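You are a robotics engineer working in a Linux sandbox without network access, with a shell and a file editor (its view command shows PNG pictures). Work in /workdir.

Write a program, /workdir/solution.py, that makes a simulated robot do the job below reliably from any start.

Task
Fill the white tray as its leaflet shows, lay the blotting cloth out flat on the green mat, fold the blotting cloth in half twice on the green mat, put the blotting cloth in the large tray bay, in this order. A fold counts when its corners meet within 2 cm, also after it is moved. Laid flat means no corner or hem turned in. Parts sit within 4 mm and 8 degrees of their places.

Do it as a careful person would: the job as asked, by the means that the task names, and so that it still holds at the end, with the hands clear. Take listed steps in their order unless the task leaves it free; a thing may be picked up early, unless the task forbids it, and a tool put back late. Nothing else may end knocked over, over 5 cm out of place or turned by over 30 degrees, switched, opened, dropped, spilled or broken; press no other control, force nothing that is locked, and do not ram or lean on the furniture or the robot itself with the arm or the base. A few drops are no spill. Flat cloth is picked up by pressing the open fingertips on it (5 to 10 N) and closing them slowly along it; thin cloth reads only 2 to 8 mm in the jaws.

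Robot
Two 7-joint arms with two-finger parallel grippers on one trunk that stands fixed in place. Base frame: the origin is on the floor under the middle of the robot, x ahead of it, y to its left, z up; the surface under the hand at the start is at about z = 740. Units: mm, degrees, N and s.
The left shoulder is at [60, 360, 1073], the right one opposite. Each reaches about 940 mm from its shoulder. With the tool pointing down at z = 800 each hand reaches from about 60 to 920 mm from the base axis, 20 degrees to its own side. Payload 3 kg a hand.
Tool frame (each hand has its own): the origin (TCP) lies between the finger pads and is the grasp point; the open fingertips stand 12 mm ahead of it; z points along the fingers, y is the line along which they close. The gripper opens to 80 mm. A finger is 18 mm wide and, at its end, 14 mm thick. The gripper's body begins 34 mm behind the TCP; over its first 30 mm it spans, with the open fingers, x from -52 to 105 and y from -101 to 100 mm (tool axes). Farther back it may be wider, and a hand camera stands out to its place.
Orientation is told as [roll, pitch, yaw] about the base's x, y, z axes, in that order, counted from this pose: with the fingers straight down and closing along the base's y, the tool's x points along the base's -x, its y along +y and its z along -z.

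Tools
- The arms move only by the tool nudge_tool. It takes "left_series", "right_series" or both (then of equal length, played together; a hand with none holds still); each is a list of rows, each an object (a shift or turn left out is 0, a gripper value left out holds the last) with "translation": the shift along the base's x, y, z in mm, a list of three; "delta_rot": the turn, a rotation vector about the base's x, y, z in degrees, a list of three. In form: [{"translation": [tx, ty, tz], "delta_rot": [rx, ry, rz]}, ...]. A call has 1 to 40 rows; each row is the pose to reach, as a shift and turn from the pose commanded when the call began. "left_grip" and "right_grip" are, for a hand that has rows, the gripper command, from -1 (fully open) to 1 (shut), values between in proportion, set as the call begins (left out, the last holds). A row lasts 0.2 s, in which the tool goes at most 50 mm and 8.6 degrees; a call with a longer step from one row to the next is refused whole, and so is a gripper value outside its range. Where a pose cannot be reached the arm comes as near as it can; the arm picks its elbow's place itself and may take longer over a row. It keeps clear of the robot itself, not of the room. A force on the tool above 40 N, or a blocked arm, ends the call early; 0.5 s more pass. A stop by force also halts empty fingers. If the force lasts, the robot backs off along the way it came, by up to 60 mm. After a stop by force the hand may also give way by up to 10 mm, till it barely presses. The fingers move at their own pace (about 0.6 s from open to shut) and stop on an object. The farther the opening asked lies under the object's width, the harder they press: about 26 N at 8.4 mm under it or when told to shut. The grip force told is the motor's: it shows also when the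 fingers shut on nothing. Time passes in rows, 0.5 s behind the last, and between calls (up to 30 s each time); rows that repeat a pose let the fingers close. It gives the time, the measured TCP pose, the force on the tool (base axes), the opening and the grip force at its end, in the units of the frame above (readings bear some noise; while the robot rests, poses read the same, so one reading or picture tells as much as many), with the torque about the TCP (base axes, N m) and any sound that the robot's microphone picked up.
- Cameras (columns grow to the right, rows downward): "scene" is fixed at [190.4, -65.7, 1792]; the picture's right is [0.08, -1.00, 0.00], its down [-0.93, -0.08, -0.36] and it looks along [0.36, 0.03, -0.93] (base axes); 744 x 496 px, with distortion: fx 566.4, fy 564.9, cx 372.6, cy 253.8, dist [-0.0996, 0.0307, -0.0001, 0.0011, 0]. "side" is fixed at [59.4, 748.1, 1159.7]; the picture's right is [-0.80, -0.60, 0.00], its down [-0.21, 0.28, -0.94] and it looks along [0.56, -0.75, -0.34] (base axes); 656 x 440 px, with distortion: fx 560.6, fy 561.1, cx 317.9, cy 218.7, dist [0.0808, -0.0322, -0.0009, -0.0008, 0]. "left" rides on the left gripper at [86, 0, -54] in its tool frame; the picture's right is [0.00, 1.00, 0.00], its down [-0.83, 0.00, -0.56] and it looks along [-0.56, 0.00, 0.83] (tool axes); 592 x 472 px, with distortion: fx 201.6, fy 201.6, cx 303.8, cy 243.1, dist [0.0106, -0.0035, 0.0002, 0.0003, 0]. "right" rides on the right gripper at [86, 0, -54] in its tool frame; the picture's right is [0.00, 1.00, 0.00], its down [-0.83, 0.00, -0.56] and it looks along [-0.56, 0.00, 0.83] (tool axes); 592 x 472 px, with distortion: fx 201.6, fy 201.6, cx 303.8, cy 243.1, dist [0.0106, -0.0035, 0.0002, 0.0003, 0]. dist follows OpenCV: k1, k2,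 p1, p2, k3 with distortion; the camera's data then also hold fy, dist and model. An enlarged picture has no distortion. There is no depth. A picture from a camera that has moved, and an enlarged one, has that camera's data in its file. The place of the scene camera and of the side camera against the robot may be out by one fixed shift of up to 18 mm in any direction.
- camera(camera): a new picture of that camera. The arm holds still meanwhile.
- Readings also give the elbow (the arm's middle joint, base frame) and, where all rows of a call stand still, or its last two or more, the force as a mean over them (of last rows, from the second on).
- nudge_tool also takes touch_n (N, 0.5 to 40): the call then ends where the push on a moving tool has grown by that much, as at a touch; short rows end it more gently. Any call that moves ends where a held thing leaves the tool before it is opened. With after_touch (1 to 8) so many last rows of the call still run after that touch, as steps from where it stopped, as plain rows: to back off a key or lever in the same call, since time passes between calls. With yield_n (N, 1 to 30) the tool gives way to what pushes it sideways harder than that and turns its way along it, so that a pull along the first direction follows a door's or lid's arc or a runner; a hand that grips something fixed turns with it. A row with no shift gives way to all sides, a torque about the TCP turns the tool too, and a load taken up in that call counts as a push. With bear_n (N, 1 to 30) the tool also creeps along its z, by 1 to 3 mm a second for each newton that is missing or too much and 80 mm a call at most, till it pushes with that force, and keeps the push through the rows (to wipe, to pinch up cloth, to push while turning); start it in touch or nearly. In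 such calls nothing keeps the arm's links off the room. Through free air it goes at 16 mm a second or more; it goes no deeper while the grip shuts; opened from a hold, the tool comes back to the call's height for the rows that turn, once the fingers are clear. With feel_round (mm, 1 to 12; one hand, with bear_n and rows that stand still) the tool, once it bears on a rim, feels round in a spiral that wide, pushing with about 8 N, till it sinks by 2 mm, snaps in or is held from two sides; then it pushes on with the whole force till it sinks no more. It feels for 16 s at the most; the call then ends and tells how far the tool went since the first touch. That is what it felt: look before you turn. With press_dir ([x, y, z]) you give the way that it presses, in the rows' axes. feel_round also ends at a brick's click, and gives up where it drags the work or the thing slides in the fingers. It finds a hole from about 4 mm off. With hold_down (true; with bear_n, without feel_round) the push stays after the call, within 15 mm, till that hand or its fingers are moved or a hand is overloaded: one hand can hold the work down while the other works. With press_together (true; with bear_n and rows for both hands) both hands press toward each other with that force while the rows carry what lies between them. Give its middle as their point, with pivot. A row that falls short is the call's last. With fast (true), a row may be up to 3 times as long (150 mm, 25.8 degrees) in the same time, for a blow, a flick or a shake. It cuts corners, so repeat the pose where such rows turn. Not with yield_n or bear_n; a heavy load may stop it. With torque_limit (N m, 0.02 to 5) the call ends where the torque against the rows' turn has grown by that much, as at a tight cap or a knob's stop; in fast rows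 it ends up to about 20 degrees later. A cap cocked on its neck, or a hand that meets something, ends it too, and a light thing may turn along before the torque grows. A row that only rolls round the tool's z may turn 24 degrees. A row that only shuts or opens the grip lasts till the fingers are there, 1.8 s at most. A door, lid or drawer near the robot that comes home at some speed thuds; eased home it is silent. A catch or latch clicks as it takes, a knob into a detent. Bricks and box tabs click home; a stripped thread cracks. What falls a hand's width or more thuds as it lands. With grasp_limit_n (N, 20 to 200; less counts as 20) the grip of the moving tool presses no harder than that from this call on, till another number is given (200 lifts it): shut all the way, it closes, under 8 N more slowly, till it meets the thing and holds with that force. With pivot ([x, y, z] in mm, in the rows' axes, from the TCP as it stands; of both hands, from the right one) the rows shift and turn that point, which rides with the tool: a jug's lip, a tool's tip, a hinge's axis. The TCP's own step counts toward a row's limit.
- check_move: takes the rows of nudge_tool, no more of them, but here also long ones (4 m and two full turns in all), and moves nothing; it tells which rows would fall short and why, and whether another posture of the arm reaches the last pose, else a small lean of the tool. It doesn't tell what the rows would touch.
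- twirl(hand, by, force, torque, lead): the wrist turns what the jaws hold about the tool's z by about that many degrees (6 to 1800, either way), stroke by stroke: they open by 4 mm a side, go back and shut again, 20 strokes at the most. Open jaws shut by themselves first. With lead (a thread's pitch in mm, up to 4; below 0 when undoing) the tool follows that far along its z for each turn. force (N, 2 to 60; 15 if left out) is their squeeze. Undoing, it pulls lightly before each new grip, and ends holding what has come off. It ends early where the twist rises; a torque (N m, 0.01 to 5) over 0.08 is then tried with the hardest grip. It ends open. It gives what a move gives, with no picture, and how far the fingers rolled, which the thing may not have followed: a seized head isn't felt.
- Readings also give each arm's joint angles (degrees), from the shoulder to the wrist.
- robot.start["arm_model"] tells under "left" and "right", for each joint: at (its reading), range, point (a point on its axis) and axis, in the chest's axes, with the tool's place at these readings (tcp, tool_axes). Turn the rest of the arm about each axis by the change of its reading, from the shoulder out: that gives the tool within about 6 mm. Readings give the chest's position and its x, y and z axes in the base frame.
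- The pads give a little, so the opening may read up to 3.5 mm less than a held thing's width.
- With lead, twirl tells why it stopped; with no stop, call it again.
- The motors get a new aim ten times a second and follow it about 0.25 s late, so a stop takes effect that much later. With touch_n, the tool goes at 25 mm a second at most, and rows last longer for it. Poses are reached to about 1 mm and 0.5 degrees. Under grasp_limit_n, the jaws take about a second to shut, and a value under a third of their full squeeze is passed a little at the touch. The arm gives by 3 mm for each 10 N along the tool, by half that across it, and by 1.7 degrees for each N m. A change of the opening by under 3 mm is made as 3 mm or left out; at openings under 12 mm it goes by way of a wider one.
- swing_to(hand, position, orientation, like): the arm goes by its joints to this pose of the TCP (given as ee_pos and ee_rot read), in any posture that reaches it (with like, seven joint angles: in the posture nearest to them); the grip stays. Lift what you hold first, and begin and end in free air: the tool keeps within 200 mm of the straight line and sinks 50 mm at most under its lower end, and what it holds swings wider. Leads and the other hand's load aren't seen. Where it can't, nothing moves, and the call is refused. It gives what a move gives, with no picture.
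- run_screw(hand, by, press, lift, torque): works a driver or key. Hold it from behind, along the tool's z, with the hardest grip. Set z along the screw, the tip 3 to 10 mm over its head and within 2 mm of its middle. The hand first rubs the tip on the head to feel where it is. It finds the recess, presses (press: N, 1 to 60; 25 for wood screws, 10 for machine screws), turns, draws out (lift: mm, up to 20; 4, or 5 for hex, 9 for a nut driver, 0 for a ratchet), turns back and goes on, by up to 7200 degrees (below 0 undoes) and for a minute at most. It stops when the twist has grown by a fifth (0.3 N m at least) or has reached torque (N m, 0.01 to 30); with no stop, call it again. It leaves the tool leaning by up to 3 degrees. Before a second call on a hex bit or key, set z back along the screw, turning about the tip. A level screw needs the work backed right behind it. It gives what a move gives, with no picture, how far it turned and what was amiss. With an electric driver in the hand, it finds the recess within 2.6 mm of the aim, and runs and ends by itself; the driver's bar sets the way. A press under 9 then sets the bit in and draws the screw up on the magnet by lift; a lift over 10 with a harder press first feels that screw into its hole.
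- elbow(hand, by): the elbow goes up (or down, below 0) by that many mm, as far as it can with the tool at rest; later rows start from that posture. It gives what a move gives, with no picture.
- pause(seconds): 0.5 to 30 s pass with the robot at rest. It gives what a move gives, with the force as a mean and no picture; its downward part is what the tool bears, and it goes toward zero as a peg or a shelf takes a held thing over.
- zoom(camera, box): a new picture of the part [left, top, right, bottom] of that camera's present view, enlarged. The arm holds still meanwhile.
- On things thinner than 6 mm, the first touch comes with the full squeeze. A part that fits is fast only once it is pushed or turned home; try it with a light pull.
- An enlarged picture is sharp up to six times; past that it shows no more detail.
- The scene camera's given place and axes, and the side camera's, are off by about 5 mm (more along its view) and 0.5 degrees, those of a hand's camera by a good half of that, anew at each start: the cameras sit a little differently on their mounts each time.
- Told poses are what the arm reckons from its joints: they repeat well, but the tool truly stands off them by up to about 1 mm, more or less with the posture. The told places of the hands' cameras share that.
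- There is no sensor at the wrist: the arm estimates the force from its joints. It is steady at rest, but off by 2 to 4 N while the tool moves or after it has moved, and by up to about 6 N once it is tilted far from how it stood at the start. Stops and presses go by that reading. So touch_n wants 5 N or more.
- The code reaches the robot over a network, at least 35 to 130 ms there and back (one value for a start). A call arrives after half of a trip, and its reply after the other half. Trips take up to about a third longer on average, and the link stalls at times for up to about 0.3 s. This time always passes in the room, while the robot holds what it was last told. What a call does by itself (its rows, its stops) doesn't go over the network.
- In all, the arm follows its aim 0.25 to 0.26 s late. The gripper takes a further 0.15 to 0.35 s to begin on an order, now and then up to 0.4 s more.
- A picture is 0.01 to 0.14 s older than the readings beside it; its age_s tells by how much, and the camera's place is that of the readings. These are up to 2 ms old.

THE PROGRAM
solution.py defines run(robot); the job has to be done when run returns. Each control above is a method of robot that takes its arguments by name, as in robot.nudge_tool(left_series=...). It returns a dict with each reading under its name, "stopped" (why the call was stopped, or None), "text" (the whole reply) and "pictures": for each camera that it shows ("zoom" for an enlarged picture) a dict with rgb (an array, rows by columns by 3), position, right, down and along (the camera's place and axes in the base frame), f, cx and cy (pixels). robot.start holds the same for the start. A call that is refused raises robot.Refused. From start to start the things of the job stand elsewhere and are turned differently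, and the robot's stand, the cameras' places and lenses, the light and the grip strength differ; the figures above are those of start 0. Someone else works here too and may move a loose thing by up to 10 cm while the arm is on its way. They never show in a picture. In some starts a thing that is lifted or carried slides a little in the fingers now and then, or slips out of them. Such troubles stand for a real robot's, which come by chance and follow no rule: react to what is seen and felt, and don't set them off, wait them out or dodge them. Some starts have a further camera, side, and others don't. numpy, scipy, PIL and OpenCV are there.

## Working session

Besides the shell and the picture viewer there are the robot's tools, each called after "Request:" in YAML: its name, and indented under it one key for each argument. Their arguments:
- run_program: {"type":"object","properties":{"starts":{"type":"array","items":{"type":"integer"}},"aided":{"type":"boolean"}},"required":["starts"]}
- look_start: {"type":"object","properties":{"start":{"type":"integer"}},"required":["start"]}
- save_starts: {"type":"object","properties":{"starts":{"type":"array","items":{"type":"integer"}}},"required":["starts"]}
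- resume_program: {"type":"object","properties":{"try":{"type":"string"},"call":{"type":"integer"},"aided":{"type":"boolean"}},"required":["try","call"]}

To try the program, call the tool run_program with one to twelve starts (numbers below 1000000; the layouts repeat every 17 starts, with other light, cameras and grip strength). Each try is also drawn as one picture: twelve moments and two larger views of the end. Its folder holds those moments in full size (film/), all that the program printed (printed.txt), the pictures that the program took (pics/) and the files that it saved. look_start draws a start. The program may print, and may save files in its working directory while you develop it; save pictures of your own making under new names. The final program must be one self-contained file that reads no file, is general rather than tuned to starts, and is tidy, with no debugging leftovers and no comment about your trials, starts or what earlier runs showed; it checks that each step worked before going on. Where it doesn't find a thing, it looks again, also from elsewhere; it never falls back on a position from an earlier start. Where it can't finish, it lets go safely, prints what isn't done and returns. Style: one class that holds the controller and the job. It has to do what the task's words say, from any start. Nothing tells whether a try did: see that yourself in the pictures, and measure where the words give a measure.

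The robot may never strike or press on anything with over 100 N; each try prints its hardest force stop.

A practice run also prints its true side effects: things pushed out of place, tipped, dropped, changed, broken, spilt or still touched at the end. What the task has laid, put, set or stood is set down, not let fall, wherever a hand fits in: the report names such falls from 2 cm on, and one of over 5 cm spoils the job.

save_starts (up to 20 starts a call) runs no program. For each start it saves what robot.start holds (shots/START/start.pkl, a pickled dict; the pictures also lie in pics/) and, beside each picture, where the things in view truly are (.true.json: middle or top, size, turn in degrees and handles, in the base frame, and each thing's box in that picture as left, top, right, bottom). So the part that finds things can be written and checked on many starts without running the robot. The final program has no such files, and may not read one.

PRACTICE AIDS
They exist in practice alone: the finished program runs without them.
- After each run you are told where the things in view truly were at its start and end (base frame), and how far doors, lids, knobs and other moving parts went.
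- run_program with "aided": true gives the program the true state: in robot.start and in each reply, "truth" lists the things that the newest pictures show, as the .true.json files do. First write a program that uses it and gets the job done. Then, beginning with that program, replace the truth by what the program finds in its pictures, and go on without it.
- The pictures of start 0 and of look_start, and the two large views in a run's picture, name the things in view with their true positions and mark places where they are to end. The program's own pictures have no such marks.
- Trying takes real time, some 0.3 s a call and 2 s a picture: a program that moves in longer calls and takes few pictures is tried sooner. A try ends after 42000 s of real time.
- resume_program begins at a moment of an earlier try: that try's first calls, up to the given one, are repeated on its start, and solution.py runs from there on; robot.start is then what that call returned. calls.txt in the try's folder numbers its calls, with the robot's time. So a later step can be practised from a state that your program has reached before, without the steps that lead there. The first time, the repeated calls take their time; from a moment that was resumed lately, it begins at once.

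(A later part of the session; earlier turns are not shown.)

View /tmp/m.png

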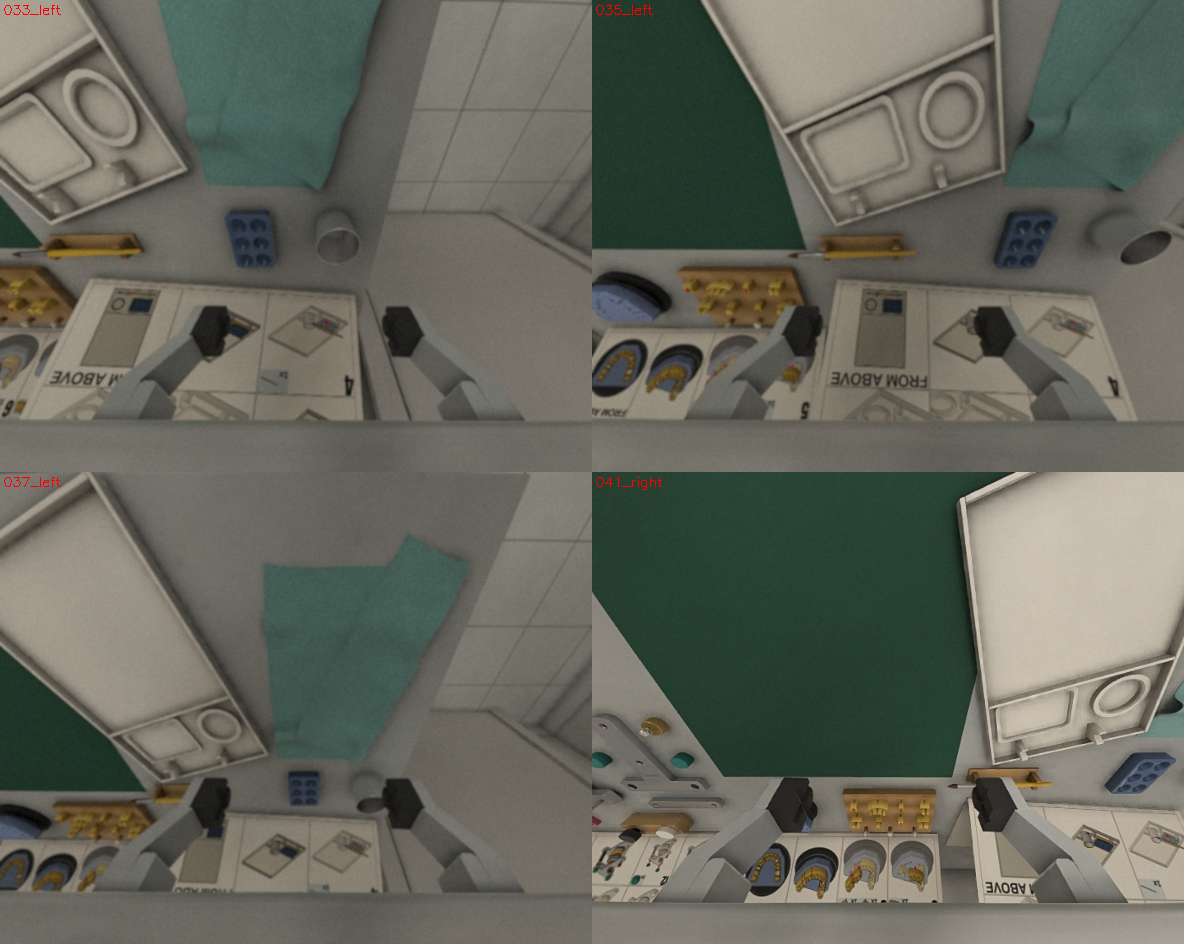

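```bash
cd /workdir; ls dev; wc -l dev/p*.py
```

```text
b0.sh
b1.sh
b2.sh
base.py
edge.py
emb.py
keys.py
kin.py
last.sh
layouts.pkl
lint.py
lv.py
meas1.py
meas2.py
midv.py
midv2.py
mk.sh
mkt.sh
mock.py
mont.py
off.py
offc.py
offcal.py
offp.py
offr.py
offv.py
old_p5.py
p0_head.py
p1_shapes.py
p2_motion.py
p3_vision.py
p4_look.py
p5_cloth.py
p6_parts.py
p7_main.py
t_aid.py
t_all.py
t_butt.py
t_cal.py
t_cloth1.py
t_cloth2.py
t_cloth3.py
t_dry.py
t_emb.py
t_f2.py
t_f3.py
t_f4.py
t_fill.py
t_fold.py
t_fold2.py
t_head.py
t_head2.py
t_key.py
t_log.py
t_pack.py
t_pinch.py
t_pinch2.py
t_r1.py
t_r2.py
t_r3.py
t_rep.py
t_s1.py
t_s2.py
t_s3.py
t_tmp.py
t_v1.py
t_v10.py
t_v2.py
t_v3.py
t_v4.py
t_v5.py
t_v6.py
t_v7.py
t_v8.py
t_v9.py
tail.py
topv.py
truth.py
   93 dev/p0_head.py
  114 dev/p1_shapes.py
  149 dev/p2_motion.py
  274 dev/p3_vision.py
  202 dev/p4_look.py
  370 dev/p5_cloth.py
  300 dev/p6_parts.py
   87 dev/p7_main.py
 1589 total
```

```bash
cd /workdir; cat dev/p4_look.py; cat dev/offr.py
```

```text
    # ---------------------------------------------------------------- looking

    def view(self, camera, picture):
        """A picture with its camera's place, corrected as far as that is known."""
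        rgb = picture["rgb"].astype(np.float32)
        view = corrected({
            "camera": camera, "rgb": rgb, "white": self.white.get(camera, np.full(3, rgb.mean())),
            "hidden": np.zeros(rgb.shape[:2], bool), "shades": {},
            "told": (np.array(picture["position"]), np.c_[picture["right"], picture["down"], picture["along"]]),
            "mount": self.pose(camera)[1] if camera in HANDS else np.eye(3),
            "lens": np.zeros(5) if picture.get("dist") is None else picture["dist"],
            "focal": np.array([picture["f"], picture.get("fy") or picture["f"]]),
            "centre": np.array([picture["cx"], picture["cy"]])}, self.errors[camera])
        if camera not in HANDS:
            return view
        boxes, pose = gripper_boxes(self.width(camera)), self.pose(camera)
        finger = np.array([corner for box in boxes[:3] for corner in product(*box.T)])
        view["hidden"][int(project(view, carry(pose, boxes[3, 1] * [1, 0, 1]))[1]):] = True
        return hiding(view, [carry(pose, finger * [1, side, 1]) for side in (1, -1)])

    def look(self, camera):
        return self.view(camera, self.robot.camera(camera=camera)["pictures"][camera])

    def zoom(self, middle, half, tiles=1):
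        """Enlarged scene pictures that together show the bench within half of the middle."""
        scene = self.view("scene", self.overview)
        size = np.array(scene["rgb"].shape[1::-1])
        corners = project(scene, at_height(middle, BENCH) + rectangle(*np.multiply(half, [2, 2]), 10, step=50)[:, :3])
        low, high = corners.min(axis=0).clip(0, size - 40), corners.max(axis=0).clip(40, size)
        views, part = [], (high - low) / tiles
        for place in product(range(tiles), repeat=2):
            box = np.r_[(low + part * place - 4).clip(0), (low + part * place + part + 4).clip(0, size)]
            reply = self.robot.zoom(camera="scene", box=box.astype(int).tolist())
            views.append(self.view("scene", reply["pictures"]["zoom"]))
        return views

    def look_from(self, hand, point, yaw=0.0):
        """A picture from a hand whose fingertips stand at that point."""
        self.park([other(hand)])
        self.travel({hand: self.tips(hand, point, yaw)}, opening=80)
        return self.look(hand)

    def look_at(self, point):
        hand = "left" if point[1] > -20 else "right"
        return self.look_from(hand, at_height(point, BENCH + 170) - [60, 0, 0])

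    def calibrate(self):
        """Find mat and tray, and from views of both work out how each camera sits and tints."""
        for aside in (290, 170, 420, 290):
            self.park()
            self.errors = {camera: np.zeros(6) for camera in self.errors}
            self.overview = self.robot.camera(camera="scene")["pictures"]["scene"]
            scene = [self.view("scene", self.overview)]
            told = search(scene, "mat", np.array([550, -200, BENCH]), (280, 550), range(-4, 5))[1]
            told = fit(scene, "mat", told, (12, 6, 3, 2), leeway=(20, 0, 0))[0]
            middle, views = np.array([np.clip(told[0] - 20, 450, 560), told[1], BENCH]), []
            for hand, y, yaws in (("left", aside + 20, (0, -90, -170)), ("right", 130, (0, 170, 90)),
                                  ("right", -120, (90,))):
                views += [self.look_from(hand, middle + [0, y, 228], yaw) for yaw in yaws]
            self.park()
            mat = fit(views[3:], "mat", search(views[3:4], "mat", at_height(told, BENCH), 50, range(-2, 3))[1])
            self.errors["scene"][:3] = mat[0] - told
            beside = mat[0] + [-20, aside, 0]
            views += self.zoom(mat[0], 240) + self.zoom(beside, 250)
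            errors, poses = fit_cameras(views, {"mat": mat}, self.errors)
            chosen = views[0], views[3], views[-1]
            found = [search([corrected(view, errors[view["camera"]])], "tray", beside, 160, range(0, 360, 2))
                     for view in chosen]
            poses["tray"] = max(found, key=lambda match: match[0])[1]
            errors, poses = fit_cameras(views, poses, errors)
            chosen = [corrected(view, errors[view["camera"]]) for view in chosen]
            if all(agreement([view], "tray", poses["tray"]) > 0.68 for view in chosen):
                floor = carry(poses["tray"], rectangle(100, 100, TRAY_FLOOR, BAY)[:, :3])
                for view in chosen:
                    colours = sample(view["rgb"], project(view, floor)[None])[0]
                    self.white[view["camera"]] = np.nanmedian(colours, axis=0) * BENCH_TO_TRAY
                self.errors, self.things, self.tray_home = errors, poses, poses["tray"]
                return
        raise RuntimeError("the mat and the tray were not found")

    def may_lie(self, thing, points):
        """Where a thing is to be sought: the leaflet behind the tray, all else in front of the leaflet."""
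        ahead = local(self.things["mat"], points)
        if thing == "tray":
            return ahead[..., 0] < 250
        if thing == "leaflet":
            return (ahead[..., 0] > 170) & (ahead[..., 1] > 250) & (beyond_tray(self.things["tray"], points) > 15)
        return local(self.things["leaflet"], points)[..., 0] < 10

    def sightings(self, thing):
        """Ever wider looks for a thing, each giving its pose or None."""
        known, allowed = self.things.get(thing), partial(self.may_lie, thing)
        level = [0, 0, 8 * (thing == "brush")]
        if known is not None:
            yield find(self.scene, thing, known[0], 25, heading(known[1][:, 0]))
        if thing != "cup":
            yield find(self.scene, thing, carry(self.things["mat"], WORK_MIDDLE) + level, WORK_HALF, allowed=allowed)
        if known is not None:
            yield find([self.look_at(known[0])], thing, known[0], 25)
        for spot in carry(self.things["mat"], [[170, 570, 0], [170, 330, 0], [0, 500, 0], [50, 100, 0]]):
            yield find([self.look_at(spot)], thing, spot + level, 200, allowed=allowed)

    def survey(self, *names):
        """Take new pictures of the bench and find these things anew."""
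        self.park()
        self.scene = self.zoom(carry(self.things["mat"], WORK_MIDDLE), WORK_HALF, tiles=2)
        for thing in names:
            pose = next((pose for pose in self.sightings(thing) if pose is not None), None)
            if pose is None:
                raise RuntimeError(f"the {thing} was not found")
            self.remember(thing, pose)

    def remember(self, thing, pose):
        """Note a thing's pose; what has been put in the tray goes with it."""
        tray = self.things["tray"]
        if thing == "tray":
            if norm(pose[0] - tray[0]) > 15:
                self.tray_home = pose
            for part in self.filled:
                self.things[part] = chain(pose, chain(inverse(tray), self.things[part]))
        if thing in ("tray", "plate", "cup"):
            raised = thing != "tray" and beyond_tray(tray, pose[0]) == 0
            pose = placed(*pose[0][:2], heading(pose[1][:, 0]), BENCH + TRAY_FLOOR * raised)
        self.things[thing] = pose

    def still_there(self, view, thing):
        """Take a thing's pose from a hand's view; False if it is not where it was thought to be."""
        before = self.things[thing]
        if thing == "tray":
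            cloth = cv2.dilate((shade(view, "teal") > 0.35).astype(np.uint8), np.ones((3, 3), np.uint8))
            view = hiding(view, [carry(self.things[part], SOLIDS[part]) for part in ("plate", "cup")])
            view["hidden"] |= cloth > 0
        pose = fit([view], thing, before, leeway=(0.3 * (thing == "tray"), 0, 0))
        if thing in ("plate", "cup") and agreement([view], thing, pose) < 0.62:
            pose = fit([view], thing, pose, (8, 5, 2.5, 1.5), leeway=(4, 6, 6) if thing == "plate" else (3, 0, 0))
        if agreement([view], thing, pose) < 0.42:
            pose = find([view], thing, before[0], 125, heading(before[1][:, 0]), partial(self.may_lie, thing))
            if pose is None:
                raise RuntimeError(f"the {thing} was lost from sight")
        self.remember(thing, pose)
        return norm((pose[0] - before[0])[:2]) < 7

    def measure_brush(self):
        """The brush may rest on other things: views from two sides give its height and slope."""
        pose = self.things["brush"]
        hand = "left" if pose[0][1] > -20 else "right"
        side = 1 if hand == "left" else -1
        foot = at_height(carry(pose, [-25, 0, 0]), BENCH)
        aside = 140 * side * (side * pose[1][0, 0] * pose[1][1, 0] > 0.2)
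        views = [self.look_from(hand, foot + [-60, aside, 100]), self.look_from(hand, foot + [-15, 0, 140], -90 * side)]
        for reaches in ((14, 8, 4, 2), (4, 2, 1.5)):
            pose = tip_first(views, fit(views + self.scene, "brush", pose, reaches, leeway=(12, 0, 6)))
        if sum(agreement([view], "brush", pose) for view in views) < 0.75:
            raise RuntimeError("the brush was lost from sight")
        self.things["brush"] = pose

    def see_cloth(self, middle=None):
        """The cloth's outline, sought near the middle if one is given and else on the whole bench."""
        self.park()
        outline = None if middle is None else cloth_outline(self.zoom(middle, 210), middle, 260)
        if outline is None or np.abs(outline - middle).max() > 200:
            self.survey("tray")
            middle = carry(self.things["mat"], WORK_MIDDLE)
            outline = cloth_outline(self.scene, middle, WORK_HALF)
        for spot in carry(self.things["mat"], [[0, 550, 0], [0, 0, 0], [0, 280, 0]]):
            if outline is None:
                outline = cloth_outline([self.look_at(spot)], spot, 260)
        if outline is None:
            raise RuntimeError("the cloth was not found")
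        self.cloth = outline
        return outline

    def corners(self, outline):
        """An outline's corners: near left, near right, far right, far left."""
        ways = np.array([[-1, 1, 0], [-1, -1, 0], [1, -1, 0], [1, 1, 0]]) @ self.things["mat"][1].T
        return [outline[np.argmax(outline @ way)] + way * 0.7 for way in ways]

    def edge_point(self, point, outward):
        """Where a finger's width of the cloth ends, going outward along a line through the point."""
        offsets = self.cloth - point
        return point + outward * (offsets[np.abs(offsets @ np.cross(UP, outward)) < 10] @ outward).max()

    def cloth_rim(self, view):
        """How strongly a view shows cloth just inside and just outside the outline last seen."""
        outline = self.cloth + UP
        inward = np.cross(UP, np.roll(outline, -8, axis=0) - np.roll(outline, 8, axis=0))
        inward /= np.linalg.norm(inward, axis=1, keepdims=True) + 1e-9
        return (sample(shade(view, "teal"), project(view, outline + k * inward)[None])[0] for k in (6, -6))

    def check_cloth(self, view):
        """Make sure that the cloth's edges are where they were: those near a hand, or else those seen from above."""
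        inside, outside = self.cloth_rim(view)
        near = np.isfinite(inside - outside) & (np.linalg.norm((self.cloth - view["place"])[:, :2], axis=1) < 100)
        if near.any() and ((inside - outside)[near] > 0.15).mean() > 0.6:
            return
        middle = self.cloth.mean(axis=0)
        inside, outside = self.cloth_rim(self.zoom(middle, 210)[0])
        changed = ((inside > 0.5) & (outside < 0.5)).mean() < 0.15 or (outside > 0.5).mean() > 0.03
        if changed and norm(middle - self.doubted) > 4:
            self.doubted = middle
            raise RuntimeError("the cloth seems to have been moved")
import sys; sys.path.insert(0,'/workdir/dev')
from offcal import *
import os
class R(J):
    def __init__(s,run):
        s.d='/workdir/runs/'+run; J.__init__(s,s.d); s.w=80.; c='/tmp/cal_'+run+'.pkl'
        if os.path.exists(c): s.errors,s.white,s.things=pickle.load(open(c,'rb'))
        else: s.calibrate(); pickle.dump((s.errors,s.white,s.things),open(c,'wb'))
        s.filled=[]; s.tray_home=s.things['tray'][:]
    def width(s,h): return s.w
    def v(s,n,w=80.):
        f=glob.glob(f'{s.d}/pics/{n:03d}_*.png')[0]; cam=f[:-4].split('_')[-1]; p=pic(f); s.w=w
        if cam in S.HANDS:
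            A=np.c_[p['right'],p['down'],p['along']]; M=np.c_[[0,1,0],S.unit([-.8256,0,-.5643]),S.unit([-.5643,0,.8256])]
            U,_,V=np.linalg.svd(A@M.T); r=U@V; s.P[cam]=(np.array(p['position'])-r@[86,0,-54],r)
        return s.view(cam if cam!='zoom' else 'scene',p)
def draw(view,thing,pose,im=None,col=(0,0,255),k=2):
    if im is None: im=cv2.resize(view['rgb'][:,:,::-1].astype(np.uint8),None,fx=k,fy=k,interpolation=cv2.INTER_CUBIC)
    for u in S.project(view,S.carry(pose,S.LOOKS[thing][2][:,:3])):
        if np.abs(u).max()<3000: cv2.circle(im,tuple(((u+.5)*k-.5).round().astype(int).tolist()),1,col,-1)
    return im
def show(p): return p[0].round(1),round(S.heading(p[1][:,0]),1),p[1][:2,2].round(2)
```

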